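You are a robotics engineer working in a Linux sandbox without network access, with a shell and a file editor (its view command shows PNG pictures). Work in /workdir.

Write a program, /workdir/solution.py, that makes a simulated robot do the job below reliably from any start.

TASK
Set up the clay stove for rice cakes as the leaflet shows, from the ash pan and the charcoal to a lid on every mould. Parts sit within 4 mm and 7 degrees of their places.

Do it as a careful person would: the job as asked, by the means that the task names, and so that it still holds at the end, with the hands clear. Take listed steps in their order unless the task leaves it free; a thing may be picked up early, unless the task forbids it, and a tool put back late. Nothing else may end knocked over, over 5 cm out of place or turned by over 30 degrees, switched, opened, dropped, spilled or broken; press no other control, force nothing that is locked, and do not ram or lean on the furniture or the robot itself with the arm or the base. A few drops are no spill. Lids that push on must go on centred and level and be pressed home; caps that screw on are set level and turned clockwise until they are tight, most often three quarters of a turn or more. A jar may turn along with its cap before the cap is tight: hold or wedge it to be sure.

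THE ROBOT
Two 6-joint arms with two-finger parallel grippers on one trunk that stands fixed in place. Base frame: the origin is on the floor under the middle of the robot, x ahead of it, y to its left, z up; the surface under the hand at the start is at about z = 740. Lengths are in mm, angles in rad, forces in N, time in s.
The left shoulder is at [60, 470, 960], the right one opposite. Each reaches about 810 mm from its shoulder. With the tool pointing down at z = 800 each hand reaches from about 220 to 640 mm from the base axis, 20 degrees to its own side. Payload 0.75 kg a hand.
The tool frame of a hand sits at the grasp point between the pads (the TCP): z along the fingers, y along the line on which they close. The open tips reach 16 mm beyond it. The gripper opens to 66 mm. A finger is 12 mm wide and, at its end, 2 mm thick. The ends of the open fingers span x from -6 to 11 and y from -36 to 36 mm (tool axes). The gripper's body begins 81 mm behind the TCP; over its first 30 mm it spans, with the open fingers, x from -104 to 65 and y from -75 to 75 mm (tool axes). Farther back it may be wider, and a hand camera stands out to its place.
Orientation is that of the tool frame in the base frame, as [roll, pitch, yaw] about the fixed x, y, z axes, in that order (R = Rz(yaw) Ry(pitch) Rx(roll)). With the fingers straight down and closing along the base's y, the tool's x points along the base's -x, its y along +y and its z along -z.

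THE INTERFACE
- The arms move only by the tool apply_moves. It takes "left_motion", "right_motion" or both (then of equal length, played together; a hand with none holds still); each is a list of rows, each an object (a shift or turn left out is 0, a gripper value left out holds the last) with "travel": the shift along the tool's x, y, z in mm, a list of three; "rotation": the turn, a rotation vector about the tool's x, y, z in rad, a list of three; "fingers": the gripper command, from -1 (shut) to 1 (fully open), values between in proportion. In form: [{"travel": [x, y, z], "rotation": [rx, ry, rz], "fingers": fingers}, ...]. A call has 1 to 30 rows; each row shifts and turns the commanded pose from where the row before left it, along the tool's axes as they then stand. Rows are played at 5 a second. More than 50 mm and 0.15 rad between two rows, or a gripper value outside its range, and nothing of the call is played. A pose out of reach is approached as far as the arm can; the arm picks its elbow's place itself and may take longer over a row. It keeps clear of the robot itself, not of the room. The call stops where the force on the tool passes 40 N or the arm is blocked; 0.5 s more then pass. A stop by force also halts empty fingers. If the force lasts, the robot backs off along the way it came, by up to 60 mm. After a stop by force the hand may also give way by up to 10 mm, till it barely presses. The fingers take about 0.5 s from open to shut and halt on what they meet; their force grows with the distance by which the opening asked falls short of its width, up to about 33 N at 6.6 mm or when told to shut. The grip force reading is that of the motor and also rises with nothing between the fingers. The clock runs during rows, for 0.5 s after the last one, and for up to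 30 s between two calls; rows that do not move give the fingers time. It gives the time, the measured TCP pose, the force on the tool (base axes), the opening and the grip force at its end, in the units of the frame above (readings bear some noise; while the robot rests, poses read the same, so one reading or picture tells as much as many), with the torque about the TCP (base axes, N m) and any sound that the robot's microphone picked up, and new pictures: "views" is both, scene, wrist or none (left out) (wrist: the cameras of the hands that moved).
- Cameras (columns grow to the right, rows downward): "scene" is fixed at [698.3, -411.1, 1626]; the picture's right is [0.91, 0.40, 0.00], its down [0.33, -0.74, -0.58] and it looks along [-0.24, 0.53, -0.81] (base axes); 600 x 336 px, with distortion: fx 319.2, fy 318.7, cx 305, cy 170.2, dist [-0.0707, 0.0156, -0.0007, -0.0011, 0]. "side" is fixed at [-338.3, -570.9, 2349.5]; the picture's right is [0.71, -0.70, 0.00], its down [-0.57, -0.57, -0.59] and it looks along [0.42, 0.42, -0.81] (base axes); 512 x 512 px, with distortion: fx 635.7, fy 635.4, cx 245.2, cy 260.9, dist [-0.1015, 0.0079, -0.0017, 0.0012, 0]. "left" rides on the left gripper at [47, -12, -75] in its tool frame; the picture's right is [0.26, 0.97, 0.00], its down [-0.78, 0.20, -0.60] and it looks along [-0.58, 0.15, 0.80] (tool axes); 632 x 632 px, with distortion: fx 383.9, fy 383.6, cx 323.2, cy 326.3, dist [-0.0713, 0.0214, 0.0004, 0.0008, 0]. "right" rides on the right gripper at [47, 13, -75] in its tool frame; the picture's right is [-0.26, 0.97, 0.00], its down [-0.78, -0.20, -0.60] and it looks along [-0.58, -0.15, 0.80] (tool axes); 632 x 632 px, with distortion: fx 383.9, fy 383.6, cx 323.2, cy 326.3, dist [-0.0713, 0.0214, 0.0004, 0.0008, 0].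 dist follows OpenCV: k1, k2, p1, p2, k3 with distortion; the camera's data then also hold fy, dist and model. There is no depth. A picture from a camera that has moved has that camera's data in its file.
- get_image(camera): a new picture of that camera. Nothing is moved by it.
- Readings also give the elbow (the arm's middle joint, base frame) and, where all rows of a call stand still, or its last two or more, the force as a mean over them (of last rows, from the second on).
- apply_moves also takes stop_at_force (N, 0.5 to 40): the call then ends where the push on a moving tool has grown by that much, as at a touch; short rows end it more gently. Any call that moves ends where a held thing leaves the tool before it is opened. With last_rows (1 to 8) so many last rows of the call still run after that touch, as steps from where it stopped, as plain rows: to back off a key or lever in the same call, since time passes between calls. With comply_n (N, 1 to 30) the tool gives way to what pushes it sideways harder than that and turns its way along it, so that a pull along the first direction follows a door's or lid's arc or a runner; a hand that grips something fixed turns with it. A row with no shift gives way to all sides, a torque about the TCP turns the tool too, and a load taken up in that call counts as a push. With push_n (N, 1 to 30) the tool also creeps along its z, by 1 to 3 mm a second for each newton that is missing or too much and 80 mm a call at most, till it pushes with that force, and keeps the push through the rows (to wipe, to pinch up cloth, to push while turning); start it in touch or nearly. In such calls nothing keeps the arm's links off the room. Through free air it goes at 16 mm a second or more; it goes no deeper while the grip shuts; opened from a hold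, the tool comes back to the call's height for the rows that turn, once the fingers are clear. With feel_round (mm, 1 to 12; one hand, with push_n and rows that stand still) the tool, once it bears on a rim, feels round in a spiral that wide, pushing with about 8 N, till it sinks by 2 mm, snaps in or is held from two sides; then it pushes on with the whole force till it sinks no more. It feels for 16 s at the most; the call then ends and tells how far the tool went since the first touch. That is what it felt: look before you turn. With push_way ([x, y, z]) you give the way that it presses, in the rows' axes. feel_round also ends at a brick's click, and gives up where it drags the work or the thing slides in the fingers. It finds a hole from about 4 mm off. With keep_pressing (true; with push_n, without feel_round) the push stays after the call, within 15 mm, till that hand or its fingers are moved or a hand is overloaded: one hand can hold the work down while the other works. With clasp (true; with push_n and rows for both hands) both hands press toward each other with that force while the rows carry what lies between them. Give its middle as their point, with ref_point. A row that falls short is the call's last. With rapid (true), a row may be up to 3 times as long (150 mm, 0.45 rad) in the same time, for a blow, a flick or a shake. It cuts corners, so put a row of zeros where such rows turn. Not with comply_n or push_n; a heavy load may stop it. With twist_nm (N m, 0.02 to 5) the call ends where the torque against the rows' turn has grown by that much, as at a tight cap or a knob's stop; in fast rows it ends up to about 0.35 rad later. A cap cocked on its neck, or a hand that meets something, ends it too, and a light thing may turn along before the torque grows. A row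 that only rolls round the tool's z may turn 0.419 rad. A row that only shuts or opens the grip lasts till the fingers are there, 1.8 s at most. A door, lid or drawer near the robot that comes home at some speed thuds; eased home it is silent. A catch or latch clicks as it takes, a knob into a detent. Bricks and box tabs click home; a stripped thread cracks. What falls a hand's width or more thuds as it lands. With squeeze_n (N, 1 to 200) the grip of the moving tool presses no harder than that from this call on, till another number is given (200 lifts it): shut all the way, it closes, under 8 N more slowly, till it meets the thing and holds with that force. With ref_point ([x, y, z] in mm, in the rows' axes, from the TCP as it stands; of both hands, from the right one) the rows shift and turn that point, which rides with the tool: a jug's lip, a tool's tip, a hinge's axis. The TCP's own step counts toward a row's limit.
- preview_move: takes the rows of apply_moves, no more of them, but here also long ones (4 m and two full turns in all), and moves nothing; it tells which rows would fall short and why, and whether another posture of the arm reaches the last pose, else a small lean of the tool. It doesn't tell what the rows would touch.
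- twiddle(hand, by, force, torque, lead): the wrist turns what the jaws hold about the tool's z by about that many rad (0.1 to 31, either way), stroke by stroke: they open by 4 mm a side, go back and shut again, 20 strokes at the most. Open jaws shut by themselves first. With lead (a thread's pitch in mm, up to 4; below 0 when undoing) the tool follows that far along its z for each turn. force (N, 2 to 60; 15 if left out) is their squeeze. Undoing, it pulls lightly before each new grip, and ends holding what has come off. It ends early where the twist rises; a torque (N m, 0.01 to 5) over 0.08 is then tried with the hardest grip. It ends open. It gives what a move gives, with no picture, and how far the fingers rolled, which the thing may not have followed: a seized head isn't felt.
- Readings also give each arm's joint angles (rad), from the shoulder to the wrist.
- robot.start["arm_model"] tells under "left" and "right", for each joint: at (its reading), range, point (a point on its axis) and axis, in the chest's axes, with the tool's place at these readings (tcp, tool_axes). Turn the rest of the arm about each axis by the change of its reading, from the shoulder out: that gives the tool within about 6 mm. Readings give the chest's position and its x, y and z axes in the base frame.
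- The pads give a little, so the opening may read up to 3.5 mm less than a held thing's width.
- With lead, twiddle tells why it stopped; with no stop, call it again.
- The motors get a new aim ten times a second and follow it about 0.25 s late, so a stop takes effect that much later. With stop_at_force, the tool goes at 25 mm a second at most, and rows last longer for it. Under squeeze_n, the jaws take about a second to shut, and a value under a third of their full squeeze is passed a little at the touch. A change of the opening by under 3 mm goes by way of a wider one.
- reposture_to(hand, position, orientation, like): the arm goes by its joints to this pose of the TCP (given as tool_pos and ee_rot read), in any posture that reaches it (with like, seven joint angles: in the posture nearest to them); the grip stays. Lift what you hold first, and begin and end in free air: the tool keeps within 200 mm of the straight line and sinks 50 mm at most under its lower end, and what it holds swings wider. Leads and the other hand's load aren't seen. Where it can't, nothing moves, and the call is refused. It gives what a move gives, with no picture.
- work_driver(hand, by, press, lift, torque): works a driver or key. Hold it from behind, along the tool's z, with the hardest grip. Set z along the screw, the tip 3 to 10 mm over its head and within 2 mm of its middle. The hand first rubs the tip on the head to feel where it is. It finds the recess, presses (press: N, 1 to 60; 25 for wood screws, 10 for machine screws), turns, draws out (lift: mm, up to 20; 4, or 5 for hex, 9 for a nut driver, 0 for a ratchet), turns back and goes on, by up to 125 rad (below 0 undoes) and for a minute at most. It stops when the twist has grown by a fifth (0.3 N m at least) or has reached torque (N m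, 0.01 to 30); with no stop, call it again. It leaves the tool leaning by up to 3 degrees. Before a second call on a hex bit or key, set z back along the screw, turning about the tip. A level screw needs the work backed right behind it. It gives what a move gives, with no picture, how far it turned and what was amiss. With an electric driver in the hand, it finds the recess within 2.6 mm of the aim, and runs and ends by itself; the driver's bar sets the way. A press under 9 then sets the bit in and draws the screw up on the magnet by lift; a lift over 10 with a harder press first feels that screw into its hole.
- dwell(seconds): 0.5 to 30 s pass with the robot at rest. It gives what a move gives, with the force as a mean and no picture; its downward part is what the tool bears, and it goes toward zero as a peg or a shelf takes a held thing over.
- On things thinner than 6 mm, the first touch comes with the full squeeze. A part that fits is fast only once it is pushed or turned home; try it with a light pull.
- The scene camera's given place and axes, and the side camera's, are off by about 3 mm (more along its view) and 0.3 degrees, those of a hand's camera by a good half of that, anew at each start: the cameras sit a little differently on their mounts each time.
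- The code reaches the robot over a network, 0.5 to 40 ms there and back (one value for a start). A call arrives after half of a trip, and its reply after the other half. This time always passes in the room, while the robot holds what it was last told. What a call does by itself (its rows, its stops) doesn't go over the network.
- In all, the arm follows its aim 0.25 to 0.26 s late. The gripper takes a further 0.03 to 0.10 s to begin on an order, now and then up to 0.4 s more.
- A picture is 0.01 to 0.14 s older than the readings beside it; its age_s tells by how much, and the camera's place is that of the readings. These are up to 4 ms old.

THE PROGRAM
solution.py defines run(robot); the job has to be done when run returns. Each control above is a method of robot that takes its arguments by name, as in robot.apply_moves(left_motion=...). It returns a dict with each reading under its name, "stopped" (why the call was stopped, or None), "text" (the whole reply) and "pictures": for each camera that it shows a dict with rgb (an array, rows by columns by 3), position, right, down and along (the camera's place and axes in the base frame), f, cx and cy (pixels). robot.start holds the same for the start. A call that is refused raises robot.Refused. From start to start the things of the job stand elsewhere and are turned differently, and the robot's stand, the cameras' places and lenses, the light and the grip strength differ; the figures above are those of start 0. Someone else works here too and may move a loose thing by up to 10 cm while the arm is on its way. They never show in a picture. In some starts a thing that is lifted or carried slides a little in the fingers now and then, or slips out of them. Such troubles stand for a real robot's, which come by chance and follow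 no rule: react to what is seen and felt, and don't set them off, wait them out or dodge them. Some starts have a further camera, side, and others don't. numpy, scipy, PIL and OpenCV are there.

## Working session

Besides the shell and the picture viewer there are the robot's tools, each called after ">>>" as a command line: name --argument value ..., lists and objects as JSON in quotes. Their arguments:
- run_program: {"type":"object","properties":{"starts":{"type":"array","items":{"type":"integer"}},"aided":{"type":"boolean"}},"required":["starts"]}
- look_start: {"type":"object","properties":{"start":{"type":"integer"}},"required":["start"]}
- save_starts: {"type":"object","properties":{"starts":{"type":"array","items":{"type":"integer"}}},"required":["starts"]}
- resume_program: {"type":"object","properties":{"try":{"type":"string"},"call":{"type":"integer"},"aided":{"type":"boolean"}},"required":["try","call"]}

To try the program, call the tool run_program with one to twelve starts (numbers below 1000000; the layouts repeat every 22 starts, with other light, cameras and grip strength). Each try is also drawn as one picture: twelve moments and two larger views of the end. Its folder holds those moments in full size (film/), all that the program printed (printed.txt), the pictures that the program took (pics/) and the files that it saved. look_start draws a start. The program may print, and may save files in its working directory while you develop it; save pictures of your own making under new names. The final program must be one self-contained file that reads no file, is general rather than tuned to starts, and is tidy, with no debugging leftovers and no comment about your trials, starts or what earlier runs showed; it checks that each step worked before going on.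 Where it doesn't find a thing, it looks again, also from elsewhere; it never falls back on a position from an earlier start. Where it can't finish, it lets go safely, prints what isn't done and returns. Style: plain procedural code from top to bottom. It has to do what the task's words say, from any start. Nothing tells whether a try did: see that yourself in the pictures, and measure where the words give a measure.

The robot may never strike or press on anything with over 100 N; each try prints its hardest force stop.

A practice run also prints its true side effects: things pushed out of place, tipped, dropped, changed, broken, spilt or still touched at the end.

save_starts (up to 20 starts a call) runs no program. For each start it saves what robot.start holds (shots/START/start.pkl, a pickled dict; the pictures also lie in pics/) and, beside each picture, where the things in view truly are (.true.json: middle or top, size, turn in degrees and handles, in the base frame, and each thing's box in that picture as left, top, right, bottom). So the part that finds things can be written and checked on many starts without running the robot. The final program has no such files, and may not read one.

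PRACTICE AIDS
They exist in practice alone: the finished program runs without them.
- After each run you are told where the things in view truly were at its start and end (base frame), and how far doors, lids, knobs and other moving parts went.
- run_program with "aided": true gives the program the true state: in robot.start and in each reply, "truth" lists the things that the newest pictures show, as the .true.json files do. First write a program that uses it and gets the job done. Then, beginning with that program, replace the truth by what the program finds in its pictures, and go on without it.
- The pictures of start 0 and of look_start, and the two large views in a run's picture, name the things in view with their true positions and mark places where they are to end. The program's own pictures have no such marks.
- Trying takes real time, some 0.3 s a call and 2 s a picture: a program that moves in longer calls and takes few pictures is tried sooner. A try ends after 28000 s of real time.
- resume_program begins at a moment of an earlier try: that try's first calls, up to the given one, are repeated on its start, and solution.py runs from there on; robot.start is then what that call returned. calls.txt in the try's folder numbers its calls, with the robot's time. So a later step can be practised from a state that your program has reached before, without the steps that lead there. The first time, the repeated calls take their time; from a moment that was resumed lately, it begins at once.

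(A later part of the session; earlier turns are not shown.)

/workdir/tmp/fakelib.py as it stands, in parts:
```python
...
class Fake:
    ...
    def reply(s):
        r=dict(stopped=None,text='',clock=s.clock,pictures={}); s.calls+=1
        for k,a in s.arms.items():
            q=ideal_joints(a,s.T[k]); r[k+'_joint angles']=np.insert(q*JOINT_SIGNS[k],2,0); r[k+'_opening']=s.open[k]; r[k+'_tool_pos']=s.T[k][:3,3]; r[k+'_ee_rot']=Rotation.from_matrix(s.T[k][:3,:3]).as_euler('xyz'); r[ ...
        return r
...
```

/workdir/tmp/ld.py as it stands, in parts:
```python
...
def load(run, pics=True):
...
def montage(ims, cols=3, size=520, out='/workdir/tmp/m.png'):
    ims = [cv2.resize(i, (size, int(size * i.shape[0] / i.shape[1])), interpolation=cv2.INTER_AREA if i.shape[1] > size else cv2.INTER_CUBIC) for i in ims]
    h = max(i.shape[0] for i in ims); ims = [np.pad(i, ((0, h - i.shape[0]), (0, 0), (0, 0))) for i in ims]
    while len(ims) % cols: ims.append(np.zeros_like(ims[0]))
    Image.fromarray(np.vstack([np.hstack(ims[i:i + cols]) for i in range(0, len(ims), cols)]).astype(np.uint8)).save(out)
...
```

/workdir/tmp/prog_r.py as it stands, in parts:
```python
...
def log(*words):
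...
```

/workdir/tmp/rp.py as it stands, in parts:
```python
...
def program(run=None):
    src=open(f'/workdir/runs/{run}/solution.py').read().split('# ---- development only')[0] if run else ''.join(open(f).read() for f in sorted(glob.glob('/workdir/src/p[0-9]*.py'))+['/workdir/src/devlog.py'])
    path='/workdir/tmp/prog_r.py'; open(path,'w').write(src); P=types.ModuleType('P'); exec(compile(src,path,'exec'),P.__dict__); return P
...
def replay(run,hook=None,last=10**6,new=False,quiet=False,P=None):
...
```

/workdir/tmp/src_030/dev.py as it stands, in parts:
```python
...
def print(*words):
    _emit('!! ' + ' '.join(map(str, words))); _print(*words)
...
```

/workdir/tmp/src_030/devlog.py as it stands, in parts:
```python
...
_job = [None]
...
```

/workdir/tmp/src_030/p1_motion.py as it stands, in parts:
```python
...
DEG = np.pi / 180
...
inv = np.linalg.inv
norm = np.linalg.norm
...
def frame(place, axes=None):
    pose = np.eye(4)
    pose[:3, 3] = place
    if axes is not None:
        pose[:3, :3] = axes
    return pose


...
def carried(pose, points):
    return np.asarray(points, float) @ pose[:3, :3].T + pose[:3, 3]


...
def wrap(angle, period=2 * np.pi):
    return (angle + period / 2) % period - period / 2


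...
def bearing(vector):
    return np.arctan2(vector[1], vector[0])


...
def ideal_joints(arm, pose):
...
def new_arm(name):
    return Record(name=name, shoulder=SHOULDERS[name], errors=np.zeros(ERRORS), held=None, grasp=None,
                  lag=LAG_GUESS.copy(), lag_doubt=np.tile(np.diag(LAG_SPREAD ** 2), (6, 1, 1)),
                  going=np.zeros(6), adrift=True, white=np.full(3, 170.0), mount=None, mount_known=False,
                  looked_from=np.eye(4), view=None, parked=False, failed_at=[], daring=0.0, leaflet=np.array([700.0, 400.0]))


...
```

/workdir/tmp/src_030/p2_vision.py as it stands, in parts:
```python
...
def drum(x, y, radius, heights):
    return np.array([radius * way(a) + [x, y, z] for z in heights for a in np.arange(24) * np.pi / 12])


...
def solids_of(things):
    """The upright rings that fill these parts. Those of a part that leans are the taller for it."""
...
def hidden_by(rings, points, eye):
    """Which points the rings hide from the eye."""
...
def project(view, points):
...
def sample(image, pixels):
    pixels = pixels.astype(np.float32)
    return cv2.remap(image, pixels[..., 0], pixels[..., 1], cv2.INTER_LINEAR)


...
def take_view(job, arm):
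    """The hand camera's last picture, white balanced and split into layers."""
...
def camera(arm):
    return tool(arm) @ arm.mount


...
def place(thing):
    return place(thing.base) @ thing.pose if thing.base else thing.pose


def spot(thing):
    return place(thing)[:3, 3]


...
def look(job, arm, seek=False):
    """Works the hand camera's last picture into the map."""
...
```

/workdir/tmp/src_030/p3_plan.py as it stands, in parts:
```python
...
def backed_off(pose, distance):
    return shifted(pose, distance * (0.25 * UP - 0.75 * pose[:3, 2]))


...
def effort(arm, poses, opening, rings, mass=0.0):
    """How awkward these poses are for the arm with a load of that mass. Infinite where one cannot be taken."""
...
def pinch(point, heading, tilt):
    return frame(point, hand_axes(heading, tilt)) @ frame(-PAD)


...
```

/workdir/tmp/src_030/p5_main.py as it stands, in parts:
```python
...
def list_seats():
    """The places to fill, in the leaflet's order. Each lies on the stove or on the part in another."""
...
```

View /workdir/tmp/m.png

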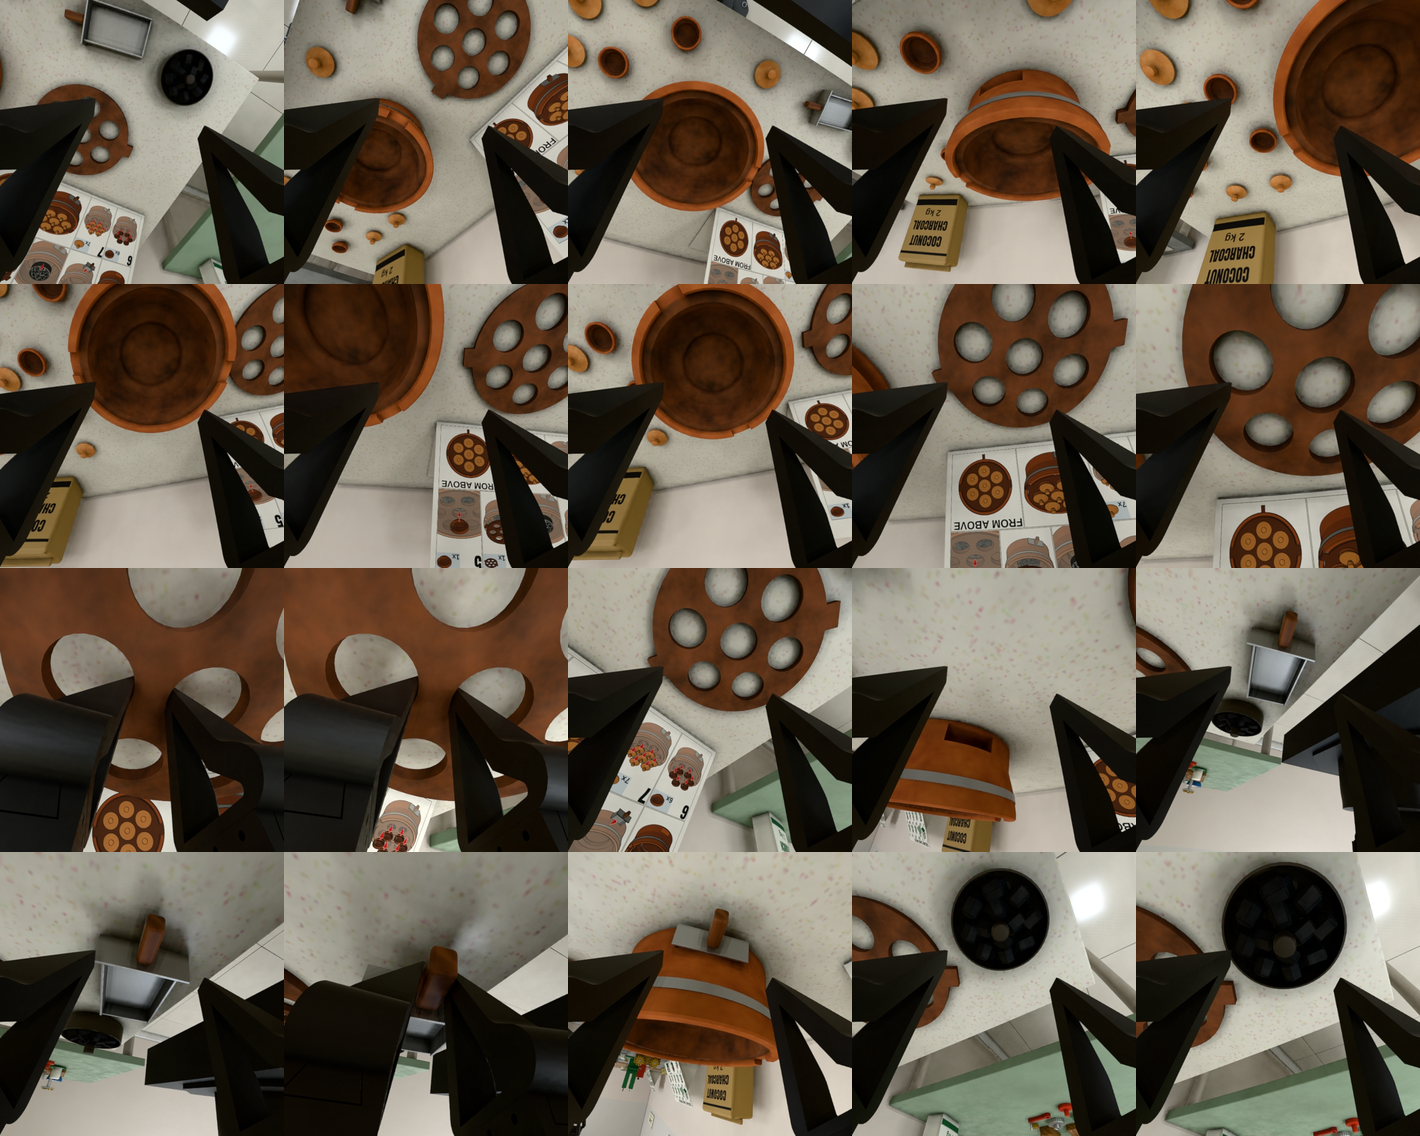

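```bash
cd /workdir && cat runs/031_start143/pics/004_left.json; echo; cat src/dev.py src/devlog.py; cat tmp/rp.py; cat tmp/ed.py
```

```text
{"position": [321.5, 527.6, 1135.7], "right": [-0.4161, 0.9074, 0.0593], "down": [0.8406, 0.359, 0.4057], "along": [0.3467, 0.2188, -0.9121], "f": 383.9, "cx": 323.2, "cy": 326.3, "fy": 383.6, "dist": [-0.0713, 0.0214, 0.0004, 0.0008, 0], "model": "radial", "age_s": 0.111}

# ---- development only: records all calls
import pickle as _pickle, copy as _copy, os as _os
np.set_printoptions(suppress=True, linewidth=200)
class _Rec:
    def __init__(s, robot):
        s._r = robot; s.start = robot.start; s.Refused = robot.Refused; s.log = []; s.states = {}; s._keep('start', {}, robot.start)
    def _keep(s, name, kw, r):
        d = {k: v for k, v in r.items() if k != 'pictures'}
        d['pictures'] = {c: {**{k: v for k, v in p.items() if k != 'rgb'}, 'hash': int(p['rgb'][::7, ::7].astype(np.int64).sum())} for c, p in (r.get('pictures') or {}).items()}
        s.log.append((name, kw, d))
    def __getattr__(s, name):
        def call(**kw):
            r = getattr(s._r, name)(**kw); s._keep(name, kw, r); return r
        return call
def _emit(text):
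    open('dev.txt', 'a').write('%d %s\n' % (len(_rec.log) - 1, text))
_print = print
def print(*words):
    _emit('!! ' + ' '.join(map(str, words))); _print(*words)
class _Pick(_pickle.Pickler):
    def persistent_id(s, o):
        return 'x' if o is _rec or (isinstance(o, Record) and (hasattr(o, 'layers') or hasattr(o, 'on_edge'))) or (isinstance(o, dict) and 'pictures' in o) else None
class _Unpick(_pickle.Unpickler):
    def persistent_load(s, p): return None
_try_to_fill = try_to_fill
def try_to_fill(job, seat, *a):
    import io
    f = io.BytesIO(); _Pick(f).dump(job); _rec.states[len(_rec.log) - 1] = f.getvalue()
    _try_to_fill(job, seat, *a)
_run = run
def run(robot):
    global _rec
    _rec = _Rec(robot)
    try:
        if robot.start['clock'] > 1:
            job = _Unpick(open('/workdir/tmp/resume.pkl', 'rb')).load(); job.robot = _rec; note(job, robot.start)
            _rec.states[0] = open('/workdir/tmp/resume.pkl', 'rb').read()
            set_up(job); finish(job)
        else:
            _run(_rec)
    finally:
        _pickle.dump(_rec.log, open('log.pkl', 'wb')); _pickle.dump(_rec.states, open('states.pkl', 'wb'))
        _print('clock', _rec.log[-1][2]['clock'], 'calls', len(_rec.log))

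# ---- development only: experiments chosen in tmp/exp_mode.py
if _os.path.exists('/workdir/tmp/exp_mode.py'):
    exec(open('/workdir/tmp/exp_mode.py').read())

# ---- development log
_job = [None]
_note = note
def note(job, reply):
    _job[0] = job; _note(job, reply)
def log(*words):
    out = []; job = _job[0]
    for w in words:
        if w is job or w is None: continue
        if hasattr(w, 'shoulder'):
            out.append(w.name[0].upper() + ' t%d' % round(np.arccos(min(1, -tool(w)[2, 2])) / DEG))
            if w.held: out.append('%s %s op %.1f' % (np.round(step_of(w.plan.hold @ w.grasp) / [1, 1, 1, DEG, DEG, DEG], 1), 'S%.2f' % w.held.found.support if w.held.seen == w.view.time else 'UNSEEN', w.opening))
            out.append('[' + ' '.join(t.kind[:2] + '%d' % (100 * t.found.support) for t in job.things if t.seen == w.view.time and (t.base or t.kind == 'stove')) + ']')
            out.append('miss:' + ','.join(t.kind for t in job.things if t.misses) if any(t.misses for t in job.things) else '')
        elif hasattr(w, 'heading'): out.append('%s %s %s clock %d' % (w.thing.kind, np.round(spot(w.thing)).astype(int), 'S%.2f' % w.thing.found.support if w.thing.seen == w.arm.view.time else 'UNSEEN', job.reply['clock']))
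        elif hasattr(w, 'kind'): out.append('S%.2f' % w.found.support if w.seen else 'UNSEEN')
        else: out.append(str(w))
    _emit(' '.join(o for o in out if o))
_emit = print
# replays a run's log through its own solution.py (or the current sources with -n), drawing overlays for the given calls
import sys; sys.path.insert(0,'/workdir/tmp')
from ld import *
import traceback, types
np.set_printoptions(precision=2,suppress=True,linewidth=190)
class Done(BaseException): pass
def program(run=None):
    src=open(f'/workdir/runs/{run}/solution.py').read().split('# ---- development only')[0] if run else ''.join(open(f).read() for f in sorted(glob.glob('/workdir/src/p[0-9]*.py'))+['/workdir/src/devlog.py'])
    path='/workdir/tmp/prog_r.py'; open(path,'w').write(src); P=types.ModuleType('P'); exec(compile(src,path,'exec'),P.__dict__); return P
def draw(P,job,view,zoom=2,gamma=.7):
    im=np.clip(view.rgb,0,255); im=(255*(im/255)**gamma); im[view.free==0]=im[view.free==0]*.85+[0,0,25]; im=cv2.resize(im.astype(np.uint8),None,fx=zoom,fy=zoom,interpolation=cv2.INTER_CUBIC)
    def pts(px,cols):
        for p,c in zip(np.clip(px,-1000,2000),cols): cv2.circle(im,(int((p[0]*zoom+(zoom-1)/2)*16),int((p[1]*zoom+(zoom-1)/2)*16)),26,c,-1,cv2.LINE_AA,4)
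    a=view.arm
    for t in job.things+([a.held] if a.held else []):
        if (t.seen is view or t.seen==getattr(view,"time",-1)): pts(P.project(view,P.carried(t.found.pose,t.found.edges[:,:3])),[(0,255,0) if o else (255,0,255) for o in t.found.on_edge])
        elif t is a.held: e=P.EDGES[t.kind]; pts(P.project(view,P.carried(P.inv(a.mount)@a.grasp,e[:,:3])),[(255,255,0)]*len(e))
        else:
            e,_=P.visible_edges(job,view,t,P.place(t))
            if len(e): pts(P.project(view,P.carried(P.inv(P.camera(a))@P.place(t),e[:,:3])),[(0,200,255)]*len(e))
    return im[::-1,::-1].copy()
class Replay:
    class Refused(Exception): pass
    def __init__(s,log,last): s.log=log; s.start=log[0][2]; s.i=0; s.last=last
    def __getattr__(s,name):
        def call(**kw):
            s.i+=1
            if s.i>=len(s.log) or s.i>s.last: raise Done()
            if s.log[s.i][0]!=name: print('call',s.i,'differs',name,s.log[s.i][0]); raise Done()
            return s.log[s.i][2]
        return call
def unpickle(b):
    import io
    class U(pickle.Unpickler):
        def persistent_load(s,p): return None
    return U(io.BytesIO(b)).load()
def replay(run,hook=None,last=10**6,new=False,quiet=False,P=None):
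    P=P or program(None if new else run); R=Replay(load(run),10**6); R.pic=0; look=P.look
    def hooked(job,arm,*a,**k):
        v=look(job,arm,*a,**k); R.job=job
        R.pic=R.i
        if hook: hook(P,R.pic,job,v)
        if R.pic>=last: raise Done()
        return v
    P.look=hooked
    P._emit=(lambda *w:None) if quiet else (lambda *w:print(R.i,*w))
    try:
        if R.start['clock']>1:
            job=unpickle(pickle.load(open(f'/workdir/runs/{run}/states.pkl','rb'))[0]); job.robot=R; P.note(job,R.start); P.set_up(job)
        else: P.run(R)
    except Done: pass
    except Exception: print(''.join(traceback.format_exc().splitlines(True)[-4:]))
    return P,R
if __name__=='__main__':
    want=[int(a) for a in sys.argv[2:] if a.isdigit()]; ims=[]; crop=[a for a in sys.argv if a.startswith('crop=')]
    def hook(P,i,job,v):
        if i in want:
            im=draw(P,job,v)
            if crop: x,y,z=[2*int(a) for a in crop[0][5:].split(',')]; im=cv2.resize(im[y:y+z,x:x+z],(1264,1264),interpolation=cv2.INTER_CUBIC)
            cv2.putText(im,str(i),(20,60),0,2,(255,255,0),4); ims.append(im)
            print(i,'tilt',round(np.arccos(-P.tool(v.arm)[2,2])/P.DEG,1),np.round(P.tool(v.arm)[:3,3]),[(t.kind,round(float(t.found.support),2)) for t in job.things+([v.arm.held] if v.arm.held else []) if t.seen is v or t.seen==getattr(v,"time",-1)])
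    replay(sys.argv[1],hook,max(want,default=10**6),'-n' in sys.argv,'-v' not in sys.argv)
    if ims: montage(ims,cols=1 if len(ims)==1 else 2 if len(ims)<=4 else 3,size=1100 if len(ims)==1 else 750 if len(ims)<=4 else 520)
def sub(f,*pairs):
    f='/workdir/'+f; s=open(f).read()
    for a,b in zip(pairs[::2],pairs[1::2]):
        assert a in s,(f,a); s=s.replace(a,b)
    open(f,'w').write(s)
def between(f,a,b,new):
    f='/workdir/'+f; s=open(f).read(); i=s.index(a); j=s.index(b,i+1) if b else len(s); open(f,'w').write(s[:i]+new+s[j:])
import glob as _g
_sub,_between=sub,between
def _path(f): return f if '/' in f else 'src/'+_g.glob(f'/workdir/src/{f}_*.py')[0].split('/')[-1]
def sub(f,*p): _sub(_path(f),*p)
def between(f,*p): _between(_path(f),*p)
```

```bash
cd /workdir/tmp && cat > pv.py <<'EOF'
# views built from a run's saved pictures (no log needed)
import sys, json; sys.path.insert(0,'/workdir/tmp')
from rp import *
from PIL import Image
MOUNT={}
def picture(run,n,cam):
    b=f'/workdir/runs/{run}/pics/{n:03d}_{cam}'; p=json.load(open(b+'.json')); p['rgb']=np.array(Image.open(b+'.png').convert('RGB')); return p
def cam_pose(P,p): return P.frame(p['position'],P.Rotation.from_matrix(np.array([p['right'],p['down'],p['along']]).T).as_matrix())
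def new_job(P):
    return P.Record(robot=None,arms=[P.new_arm('left'),P.new_arm('right')],things=[],seats=P.list_seats(),kind=None,troubled=False,last_turn=0.0,pulls=0,refusals=0,doubt=np.diag(np.tile(P.ERROR_SPREAD,2)**2))
def feed(P,job,run,n,cam,opening=66.):
    p=picture(run,n,cam); s=-1 if cam=='left' else 1
    M=P.frame([47,12.5*s,-75],P.Rotation.from_matrix(np.array([[-0.26*s,0.97,0],[-0.78,-0.2*s,-0.6],[-0.58,-0.15*s,0.8]]).T).as_matrix())
    T=cam_pose(P,p)@P.inv(M); arm=job.arms[cam=='right']; arm.q=P.ideal_joints(arm,T); arm.opening=opening
    job.reply={'pictures':{cam:p},'clock':float(n),cam+'_ee_rot':P.Rotation.from_matrix(T[:3,:3]).as_euler('xyz'),cam+'_tool_pos':T[:3,3]}
    return arm
EOF
cat > t143.py <<'EOF'
from pv import *
P=program(); P._emit=lambda *w:None; job=new_job(P); P._job[0]=job
run='031_start143'
P.take_view(job,feed(P,job,run,0,'left'))
for n in (4,6,8,18,20,30):
    arm=feed(P,job,run,n,'left'); v=P.look(job,arm,True)
    print(n,[(t.kind,np.round(P.spot(t)),round(P.bearing(P.place(t)[:3,0])/P.DEG),round(t.found.support,2)) for t in job.things if t.kind in('plate','stove') and t.seen==v.time])
EOF
python t143.py
```

```text
4 [('plate', array([497., 460., 740.]), 31, np.float64(0.78))]
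6 [('plate', array([501., 466., 740.]), 33, np.float64(0.85)), ('stove', array([464., 164., 740.]), -87, np.float64(0.88))]
8 [('plate', array([504., 469., 740.]), 33, np.float64(0.95)), ('stove', array([470., 166., 740.]), -86, np.float64(0.99))]
18 [('stove', array([470., 167., 740.]), -86, np.float64(0.92))]
20 [('stove', array([470., 167., 740.]), -86, np.float64(0.95))]
30 [('plate', array([504., 471., 740.]), 34, np.float64(0.8)), ('stove', array([444., 202., 740.]), -109, np.float64(0.98))]
```

```bash
cd /workdir/tmp && cat slips.py; cat exp_mode_drops.py; cat ld.py; ls ../runs | wc -l; du -sh ../runs; df -h /workdir | tail -1
```

```text
# where slipped things were before and after
import sys,glob,pickle,re,numpy as np
for d in sorted(sum((glob.glob(f'/workdir/runs/{a}*') for a in sys.argv[1:]),[])):
    try: txt=open(d+'/dev.txt').read().split('\n')
    except Exception: continue
    hits=[int(l.split()[0]) for l in txt if 'left the tool' in l or 'slipped' in l]
    if not hits: continue
    L=pickle.load(open(d+'/log.pkl','rb'))
    for c in hits:
        def state(i):
            return L[i][2].get('truth') or []
        a,b=state(c-1),state(min(c+3,len(L)-1))
        st=[t for t in b if t['name']=='clay stove']
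        mv=[t for t in b if not any(t['name']==u['name'] and np.linalg.norm(np.subtract(t['centre'],u['centre']))<4 for u in a)]
        was=[t for t in a if not any(t['name']==u['name'] and np.linalg.norm(np.subtract(t['centre'],u['centre']))<4 for u in b)]
        h='left' if 'left_motion' in L[c][1] else 'right'
        print(d.split('/')[-1],c,'tool',L[c][2][h+'_tool_pos'],'stove',st and st[0]['centre'],'| was',[(t['name'],t['centre']) for t in was][:3],'| now',[(t['name'],t['centre'],t['tilt']) for t in mv][:3], '|', [l[l.find('!!'):][:40] for l in txt if l][-1])
exec(open('/workdir/tmp/exp_drop.py').read())
def set_up(job):
    rng = np.random.default_rng(int(abs(job.robot.start['left_tool_pos'][0] * 10 + job.robot.start['right_tool_pos'][1] * 1000)))
    _drop.at = rng.uniform(60, 200)
    if not fill(job, job.seats[2]): return
    job.seats[0].part = job.seats[1].part = Record(covered=True)
    for seat in job.seats[3:]:
        if seat.under and not seat.under.part: continue
        if job.reply['clock'] > 1300: break
        _drop.at = rng.uniform(20, 200) if rng.random() < 0.6 else None
        seat.searches = 1
        if not fill(job, seat): print('GAVE UP', seat.kind, _odd(job))
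import pickle, glob, os, numpy as np, cv2
from PIL import Image
def load(run, pics=True):
    log = pickle.load(open(f'/workdir/runs/{run}/log.pkl', 'rb'))
    if pics:
        H = {}
        for f in glob.glob(f'/workdir/runs/{run}/pics/*.png'):
            if f.endswith(('left.png', 'right.png', 'scene.png', 'side.png')):
                a = np.array(Image.open(f).convert('RGB')); H[int(a[::7, ::7].astype(np.int64).sum())] = (a, f)
        for _, _, r in log:
            for c, p in r['pictures'].items():
                if p['hash'] in H: p['rgb'], p['file'] = H[p['hash']]
    return log
def montage(ims, cols=3, size=520, out='/workdir/tmp/m.png'):
    ims = [cv2.resize(i, (size, int(size * i.shape[0] / i.shape[1])), interpolation=cv2.INTER_AREA if i.shape[1] > size else cv2.INTER_CUBIC) for i in ims]
    h = max(i.shape[0] for i in ims); ims = [np.pad(i, ((0, h - i.shape[0]), (0, 0), (0, 0))) for i in ims]
    while len(ims) % cols: ims.append(np.zeros_like(ims[0]))
    Image.fromarray(np.vstack([np.hstack(ims[i:i + cols]) for i in range(0, len(ims), cols)]).astype(np.uint8)).save(out)
def scatter(x, y, c=None, xr=None, yr=None, size=(280, 300), xt=None, title=''):
    w, h = size; im = np.full((h, w, 3), 255, np.uint8); x = np.asarray(x, float); y = np.asarray(y, float)
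    xr = xr or (x.min(), x.max()); yr = yr or (y.min(), y.max()); fx = lambda v: int(30 + (v - xr[0]) / (xr[1] - xr[0] + 1e-9) * (w - 40)); fy = lambda v: int(h - 18 - (v - yr[0]) / (yr[1] - yr[0] + 1e-9) * (h - 30))
    for v, l in (xt or [(v, '%.3g' % v) for v in np.linspace(*xr, 5)]): cv2.line(im, (fx(v), 0), (fx(v), h - 16), (220,) * 3); cv2.putText(im, str(l), (fx(v) - 10, h - 4), 0, .35, (0, 0, 0))
    for v in np.linspace(*yr, 5): cv2.line(im, (28, fy(v)), (w, fy(v)), (220,) * 3); cv2.putText(im, '%.2g' % v, (0, fy(v) + 3), 0, .35, (0, 0, 0))
    c = np.zeros(len(x)) if c is None else np.asarray(c, float); col = cv2.applyColorMap((255 * (c - c.min()) / (np.ptp(c) + 1e-9)).astype(np.uint8)[None], cv2.COLORMAP_JET)[0][:, ::-1]
    for a, b, k in zip(x, y, col): cv2.circle(im, (fx(a), fy(b)), 2, tuple(int(v) for v in k), -1)
    cv2.putText(im, title, (35, 10), 0, .4, (0, 0, 0)); return im
139
6.4G	../runs
/dev/vda        252G  8.1G   74G  10% /
```

```bash
cd /workdir/tmp && cat > tilts.py <<'EOF'
import glob,pickle,numpy as np
n=0;sl={}
for d in sorted(glob.glob('/workdir/runs/0*')):
    try: L=pickle.load(open(d+'/log.pkl','rb'))
    except Exception: continue
    T=[(i,e[2]['truth']) for i,e in enumerate(L) if e[2].get('truth')]
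    if not T: continue
    n+=1; seen={}
    for i,tt in T:
        for t in tt:
            if t.get('tilt',0)>40 and t['centre'][2]<900: seen.setdefault((t['name'],round(t['tilt']/15)*15),[]).append((i,t['centre'],t['tilt']))
    seen={k:(len(v),v[0],v[-1][0]) for k,v in seen.items() if len(v)>3}
    if seen: print(d.split('/')[-1],len(L),seen)
print(n,'runs')
EOF
python tilts.py 2>&1 | cut -c1-420
```

```text
Traceback (most recent call last):
  File "/workdir/tmp/tilts.py", line 6, in <module>
    T=[(i,e[2]['truth']) for i,e in enumerate(L) if e[2].get('truth')]
                                                    ~^^^
KeyError: 2
```

```bash
cd /workdir/tmp && sed -i "s/    T=\[(i,e\[2\]/    if not isinstance(L[0],tuple): continue\n    T=[(i,e[2]/" tilts.py && python tilts.py 2>&1 | sed 's/\.0//g' | cut -c1-330; cat exp_drop.py; ls ../runs | cut -c1-3 | uniq -c | tr '\n' ' '
```

```text
018_start47 731 {('clay mould', 180): (549, (182, [226, -143, 11], 180), 730)}
021_start58 589 {('clay mould', 180): (814, (127, [499, 130, 751], 180), 588), ('mould lid', 135): (214, (375, [546, -30, 757], 130), 588)}
021_start59 779 {('clay mould', 180): (526, (253, [483, 98, 751], 180), 778)}
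021_start60 553 {('mould lid', 135): (452, (267, [405, 88, 757], 130), 552)}
021_start62 153 {('mould plate', 60): (132, (21, [582, 279, 841], 65), 152)}
021_start65 605 {('mould lid', 135): (221, (384, [562, 373, 760], 131), 604)}
021_start67 759 {('mould lid', 135): (459, (300, [346, -94, 757], 130), 758)}
109 runs
# lets a carried part go at a chosen distance from the stove's axis
_drop = Record(job=None, at=None, rng=None)
_send = send
def send(job, arm, rows, views='none'):
    if _drop.at is not None and arm.held and len(rows) > 7:
        pose, axis = tool(arm), spot(stove_of(job))[:2]
        for k, row in enumerate(rows):
            pose = pose @ nudge(np.r_[row.get('travel', [0, 0, 0]), row.get('rotation', [0, 0, 0])])
            if norm((pose @ arm.grasp)[:2, 3] - axis) < _drop.at and k > 1:
                rows = [dict(r) for r in (rows + [{}] * 5)[:k + 5]]
                rows[k + 1]["fingers"] = min(1, (arm.plan.width + 14) / 33 - 1)
                note(job, job.robot.apply_moves(**{arm.name + '_motion': rows[:30]}, views='none'))
                note(job, job.robot.apply_moves(**{arm.name + '_motion': [{'fingers': -1}]}, views='none'))
                arm.adrift, arm.command = True, resting_command(arm)
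                _emit(f'INJECTED drop of {arm.held.kind} wanted {round(_drop.at)} {_odd(job)}')
                _drop.at = None
                job.reply['stopped'] = 'the held thing left the tool'
                return False
    return _send(job, arm, rows, views)
def _odd(job):
    T = job.reply.get('truth') or []
    st = spot(stove_of(job))
    return [(t['name'].split()[-1], np.round(np.array(t['centre']) - st).astype(int).tolist(), int(t['tilt'])) for t in T
            if t['tilt'] > 1 or (t['centre'][2] > 800 and t['name'] != 'clay stove' and norm(astray(job, np.array(t['centre'], float))) > 12)]

def print(*words):
    _emit('!! ' + ' '.join(map(str, words)))
      1 003       1 005       1 006       2 007       4 008       1 009       2 010       1 011       1 012       1 013       1 014       3 015       8 016       8 017      10 018       8 019       5 020       6 021      10 022      12 023      10 024      10 025       1 026       1 027       1 028      10 029      10 030      10 031 
```

```bash
cd /workdir/tmp && cat > feas.py <<'EOF'
from pv import *
P=program(); job=new_job(P); arm=job.arms[0]; arm.leaflet=np.array([640.,310.]); DEG=P.DEG
rings=np.zeros((0,6))
for tilt,h in ((-40,9.5),(53,9.5),(58,30),(65,30),(-49,30)):
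    print('tilt',tilt)
    for x in range(260,620,80):
        row=''
        for y in range(-50,900,95):
            e=[(P.effort(arm,[p,P.backed_off(p,50)],66,rings),a) for a in P.ROUND for p in [P.pinch([x,y,740+h],a,tilt*DEG)]]
            ok=[o for o in e if o[0]<np.inf]
            row+=' %2d:%3d/%4d'%(len(ok),min(ok)[0],round(P.wrap(min(ok)[1])/DEG)) if ok else '      .     '
        print(x,row)
EOF
python feas.py; sed -n '/^def visible_edges/,/^def sight(/p' ../src/p2_vision.py; grep -n "log(" ../src/p[0-9]*.py | cut -c1-170
```

```text
tilt -40
260   5: 14/  45  8: 11/  15 13:  2/ -60 13:  2/ -45 13:  2/ -30 13:  2/ -15 13:  2/  15 14:  2/  30 19:  2/  45 21:  2/  60
340   5: 16/  75  7: 13/  45 16:  8/-105 16:  2/ -45 17:  2/ -30 17:  2/ -15 18:  2/  15 20:  2/  30 21:  2/  45 21:  8/ 105
420   8: 17/  90 11: 14/  60 16: 11/  45 22:  8/ -90 22:  2/ -15 22:  2/   0 22:  2/  15 22:  2/  15 22:  8/  90 16: 11/ -45
500   6: 29/ 120  8: 16/  90 12: 14/  75 15: 12/  60 16: 10/ -90 17:  9/  60 17:  9/ -60 16: 10/  90 15: 12/ -60 10: 14/ -75
580       .       6: 28/ 120  8: 17/ 105  9: 15/-150 11: 13/-120 12: 13/-105 12: 13/ 105 11: 13/ 120  9: 15/ 150  8: 17/-105
tilt 53
260   5: 27/-120  7: 25/-150  9: 25/-165  6: 45/-150      .           .           .       2: 63/ -75 11: 43/ 150 16: 25/ -60
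340   8: 27/-105  9: 25/-135 12: 25/-150 13: 26/  60 10: 43/  75  8: 53/-120  8: 52/ 120 10: 42/ -75 14: 26/ -60 14: 25/ 150
420   7: 27/ -90 10: 26/-105 12: 26/-120 14: 25/-135 14: 25/-135 14: 26/-105 14: 26/ -90 14: 25/ 135 14: 25/ 135 12: 26/ 120
500   5: 35/ -30  8: 27/   0 10: 27/ -90 12: 26/-105 13: 25/  75 14: 25/-105 14: 25/ 105 13: 25/ -75 11: 26/ 105 10: 27/  90
580       .       5: 32/ -60  8: 27/ -75  7: 26/  30  8: 26/  45  9: 26/ -75  9: 26/  75  8: 26/ -45  7: 26/ -30  7: 27/   0
tilt 58
260   5: 21/-135  6: 20/-150  8: 19/-180  6: 38/-150  2: 57/-150      .           .       4: 56/ 150 12: 37/ 150 14: 19/-180
340   6: 22/-105  8: 19/-135 10: 19/-150 13: 20/  60 10: 37/  75  8: 46/-120  8: 46/ 120 10: 36/ -75 15: 19/ 150 13: 19/ 150
420   6: 22/ -15 10: 20/  15 12: 20/-120 13: 19/-135 14: 19/-135 14: 20/-105 14: 20/ -90 14: 19/ 135 13: 19/ 135 12: 20/ 120
500   5: 26/ -30  7: 20/ -90 10: 20/  30 11: 20/-105 13: 19/  75 12: 19/-105 12: 19/ 105 13: 19/ -75 11: 20/ 105 10: 21/ -30
580   2: 45/ -60  5: 23/ -60  7: 21/ -75  8: 21/  30  9: 21/  45 11: 20/ -75 11: 20/  75  9: 21/ -45  8: 20/ -30  7: 21/  75
tilt 65
260   5: 32/-120  5: 31/-135  6: 29/-165  5: 52/-165      .           .           .           .      10: 50/ -60 12: 29/ 165
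340   3: 33/-105  5: 31/-120  7: 30/-135  9: 32/-150  9: 50/-135  6: 59/-120  7: 59/ 120 10: 49/ 135 11: 31/ 150 11: 30/ 135
420   6: 34/ -90  8: 31/-105  9: 30/-120 11: 29/  60 11: 29/  90 12: 33/ 105 12: 33/ 120 12: 29/ 120 11: 29/ -60 10: 30/ 120
500   4: 43/ -30  6: 34/   0 10: 32/ -90 10: 30/  45 10: 30/  60 11: 30/ -90 11: 30/  90 11: 30/ -60 10: 30/ -45 10: 32/  90
580   2: 63/ -30  4: 40/ -60  6: 34/ -75  7: 31/  30  7: 31/  45  8: 31/  60  8: 30/ -60  7: 31/ -45  6: 32/ -30  5: 34/   0
tilt -49
260   5: 21/  45  7: 17/  15 13: 13/ -15 13:  8/ -45 13:  8/ -30 13:  8/ -15 13:  8/  15 15:  8/  30 21:  8/  45 21: 13/  15
340   5: 21/  60  6: 19/  45 11: 15/  15 16: 10/ -60 17:  8/ -30 17:  8/ -15 18:  8/  15 20:  8/  30 21: 10/  60 17: 15/ -15
420   8: 23/ 165 10: 20/  60 13: 18/  45 16: 15/  30 21: 12/  15 21:  9/ -15 21: 10/   0 22: 12/  60 16: 15/ -30 13: 18/ -45
500   5: 31/ 150  8: 23/  90 10: 20/  75 12: 18/-120 13: 17/  60 15: 16/ -75 15: 16/  75 13: 17/ -60 12: 18/ 120 10: 20/ -75
580   2: 60/ 150  6: 26/ 165  8: 22/-165  9: 22/-150 11: 20/-120 11: 19/-105 11: 19/ 105 11: 20/ 120  9: 21/ 150  8: 22/ 165
def visible_edges(job, view, thing, pose):
    """The part's edge points that the view should show, and the share that they make up."""
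    eye, edges = camera(view.arm), edges_at(job, thing.kind, pose)
    facing = ((carried(inv(pose), eye[:3, 3]) - edges[:, :3]) * edges[:, 6:9]).sum(1) > 0
    edges = edges[in_sight(view, edges, inv(eye) @ pose)]
    if len(edges):
        others = [other for other in job.things if other.sightings and (other is not thing or thing.kind == 'stove')]
        edges = edges[~hidden_by(solids_of(others), carried(pose, edges[:, :3]), eye[:3, 3])]
    return edges, len(edges) / max(facing.sum(), 1)


def mistaken(view, thing, pose):
    """Whether what fits as a lid on the stove has a mould's dark hollow in place of a pale dome."""
    colours = colours_at(view, carried(pose, drum(0, 0, 13, [7]))[None])
    return thing.kind == 'lid' and thing.base and ((colours['tan'] - 0.7) * colours['free']).sum() < 1


def sight(job, view, thing, slack=None):
../src/p4_work.py:97:    log('  hold', arm)
../src/p4_work.py:132:    log('take', job, arm, plan)
../src/p4_work.py:158:    log('  sink %.1f' % short)
../src/p4_work.py:161:        log('  sink again %.1f' % miss(arm, poses[-1])[2])
../src/p4_work.py:254:        log('  down', np.round(miss(arm, pose_at(0)), 1), 'tips %.1f' % tips_gap)
../src/p4_work.py:346:        log('door', flip, round(score, 2))
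../src/p4_work.py:400:    log('turn wanted', np.round(np.array(easiest(options)) / [1, DEG]), 'now', np.round(options[0][0] + 15), 'door', round(bearing(-stove.pose[:3, 1
../src/p4_work.py:481:    log('drag', np.round(step_of(steps[-1])[5] / DEG), 'turned', np.round(step_of(stove_of(job).pose @ inv(before))[5] / DEG, 1), 'shift', np.round(
../src/p4_work.py:512:    log('rehearse', job, plan.arm)
../src/p4_work.py:552:            log('  nose', np.round(pan_nose(job, arm), 1))
../src/p4_work.py:558:        log('  in', offset, np.round(pan_nose(job, arm), 1), job.reply[arm.name + '_force'])
../src/p4_work.py:594:    log('  home', np.round(pan_nose(job, arm), 1), job.reply[arm.name + '_force'])
../src/p5_main.py:43:    log('  sits', thing.kind, np.round(off[:3, 3], 1), 'astray %.1f' % norm(astray(job, spot(thing))), 'lean', round(lean_of(off) / DEG, 1), 'turn', 
```

```bash
cd /workdir/tmp && cat > ov_crops.py <<'EOF'
from ld import *
ims=[]
for run,name in (('021_start60','mould lid'),('021_start67','mould lid'),('021_start65','mould lid'),('021_start59','clay mould')):
    L=load(run); got=[]
    for i,(n,kw,r) in enumerate(L):
        for c,p in r['pictures'].items():
            for t in r.get('truth') or []:
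                if t['name']==name and t['tilt']>100 and 'rgb' in p and c in('left','right'):
                    d=np.array(t['centre'])-p['position']; z=d@p['along']; u=p['cx']+p['f']*(d@p['right'])/z; v=p['cy']+p['f']*(d@p['down'])/z
                    if z>50 and 60<u<570 and 60<v<330: got.append((z,i,u,v,p['rgb']))
    got.sort(key=lambda g:g[0]); print(run,len(got),[(int(g[0]),g[1]) for g in got[:12]])
    for z,i,u,v,im in (got[:12:2]+[got[0]]*6)[:6]:
        s=int(384*75/z); im=np.pad(im,((s,s),(s,s),(0,0))); ims.append(im[int(v):int(v)+2*s,int(u):int(u)+2*s].copy())
montage(ims,6,210)
EOF
python ov_crops.py
```

```text
021_start60 70 [(147, 274), (212, 280), (236, 444), (240, 336), (248, 356), (253, 456), (265, 355), (265, 278), (266, 448), (274, 455), (293, 366), (305, 468)]
021_start67 150 [(140, 625), (143, 738), (144, 426), (145, 370), (146, 454), (149, 344), (151, 710), (151, 398), (151, 330), (152, 655), (152, 512), (152, 525)]
021_start65 39 [(143, 569), (143, 584), (143, 564), (143, 594), (143, 574), (143, 599), (143, 579), (143, 589), (144, 559), (144, 554), (210, 441), (222, 440)]
021_start59 76 [(130, 364), (190, 751), (226, 747), (236, 276), (240, 274), (256, 275), (257, 443), (262, 507), (263, 569), (264, 489), (264, 524), (265, 522)]
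```

View /workdir/tmp/m.png

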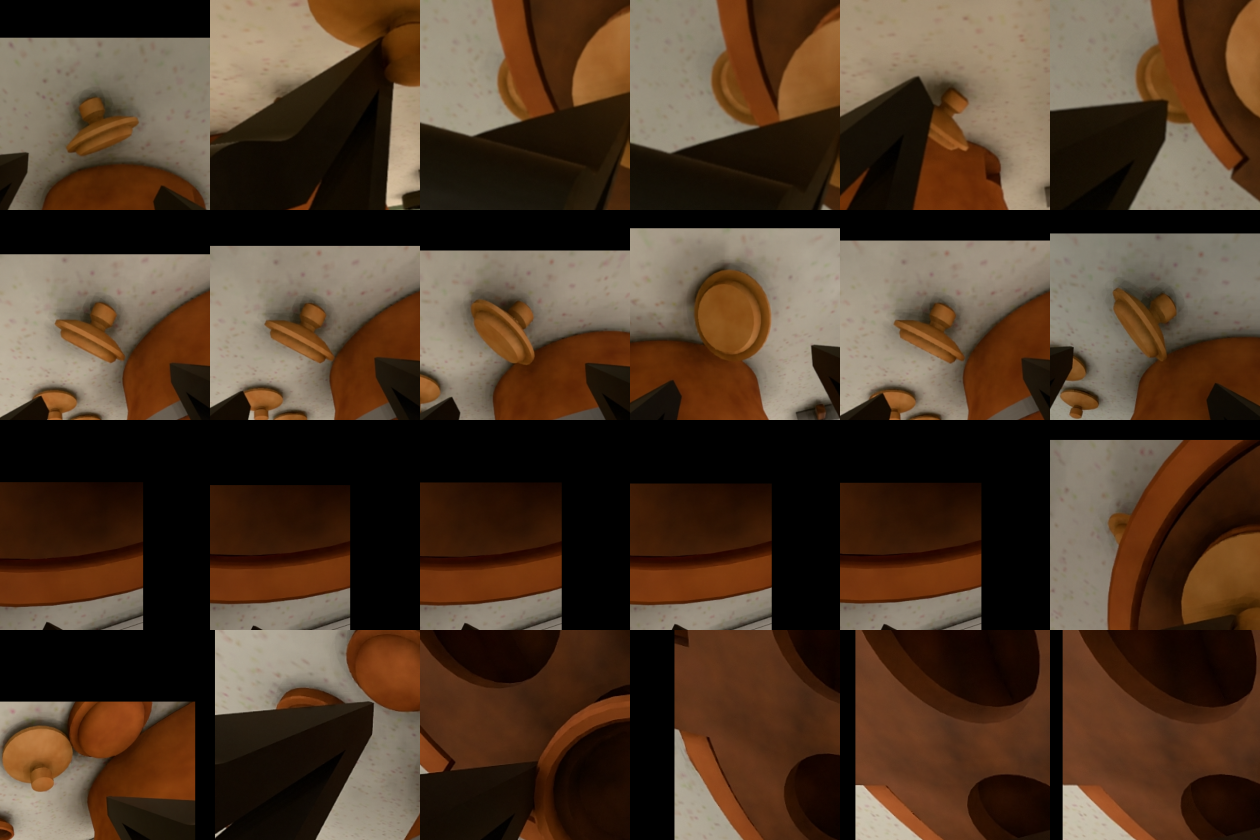

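```bash
cd /workdir/tmp && cat > colstat.py <<'EOF'
from pv import *
import multiprocessing as mp
def one(run):
    out=[]; lug=[]
    def hook(P,i,job,v):
        eye=P.inv(P.camera(v.arm))
        def col(pose,r,z):
            px=P.project(v,P.carried(eye@pose,P.drum(0,0,r,[z])))[None]; ok=P.sample(v.free,px)[0]>0
            return np.median(P.sample(v.rgb,px)[0][ok],0) if ok.sum()>12 else None
        for t in job.things:
            if t.seen==v.time and t.kind in('mould','lid') and not t.base:
                pose=P.place(t); d=P.camera(v.arm)[:3,3]-pose[:3,3]
                tr=min((u for u in job.reply['truth']),key=lambda u:np.linalg.norm(np.subtract(u['centre'][:2],pose[:2,3])))
                c=col(pose,13,19 if t.kind=='mould' else 13)
                if c is not None and tr['tilt']<5: out.append((t.kind,*c,np.linalg.norm(d),d[2]/np.linalg.norm(d)))
        for u in job.reply['truth']:
            if u['name']=='clay mould' and u['tilt']>170 and u['centre'][2]>700:
                pose=P.frame([*u['centre'][:2],740]); d=P.camera(v.arm)[:3,3]-pose[:3,3]; pts=P.carried(pose,P.drum(0,0,24,[22]))
                c=col(pose,10,22.5)
                if c is not None and np.linalg.norm(d)<450 and not P.hidden_by(P.solids_of([t for t in job.things if t.kind=='stove']),pts,P.camera(v.arm)[:3,3]).any() and not v.arm.held: out.append(('over',*c,np.linalg.norm(d),d[2]/np.linalg.norm(d)))
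    replay(run,hook,last=330 if run[:3]=='021' else 30,quiet=True); return run,out
if __name__=='__main__':
    runs=['021_start58','021_start59']+[d.split('/')[-1] for d in sorted(glob.glob('/workdir/runs/0[23][0349]_*')) if os.path.exists(d+'/log.pkl')]
    R=[]
    for r in runs:
        try: R.append(one(r))
        except Exception as e: print(r,e)
    pickle.dump(R,open('colstat.pkl','wb'))
    for k in ('lid','mould','over'):
        a=np.array([o[1:] for r,oo in R for o in oo if o[0]==k]); q=[0,1,10,50,90,99,100]
        print(k,len(a),'red',np.percentile(a[:,0],q),'\n  green',np.percentile(a[:,1],q),'\n  g/r',np.percentile(a[:,1]/a[:,0],q))
EOF
time python colstat.py 2>&1 | tail -20
```

```text
    if t.seen==v.time and t.kind in('mould','lid') and not t.base:
               ^^^^^^
AttributeError: 'types.SimpleNamespace' object has no attribute 'time'

  File "/workdir/tmp/colstat.py", line 11, in hook
    if t.seen==v.time and t.kind in('mould','lid') and not t.base:
               ^^^^^^
AttributeError: 'types.SimpleNamespace' object has no attribute 'time'

lid 675 red [107.74 120.08 133.46 149.06 163.11 175.16 182.68] 
  green [ 65.5   74.62  85.3   96.97 107.84 116.36 125.98] 
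  g/r [0.51 0.61 0.63 0.65 0.67 0.68 0.8 ]
mould 632 red [ 31.9   33.48  40.04  45.67  51.95 108.97 152.4 ] 
  green [12.03 13.76 17.92 21.85 25.43 55.31 81.9 ] 
  g/r [0.36 0.39 0.43 0.48 0.51 0.54 0.56]
Traceback (most recent call last):
  File "/workdir/tmp/colstat.py", line 31, in <module>
    print(k,len(a),'red',np.percentile(a[:,0],q),'\n  green',np.percentile(a[:,1],q),'\n  g/r',np.percentile(a[:,1]/a[:,0],q))
                                       ~^^^^^
IndexError: too many indices for array: array is 1-dimensional, but 2 were indexed
real	6m16.098s
user	6m5.034s
sys	0m3.846s
```

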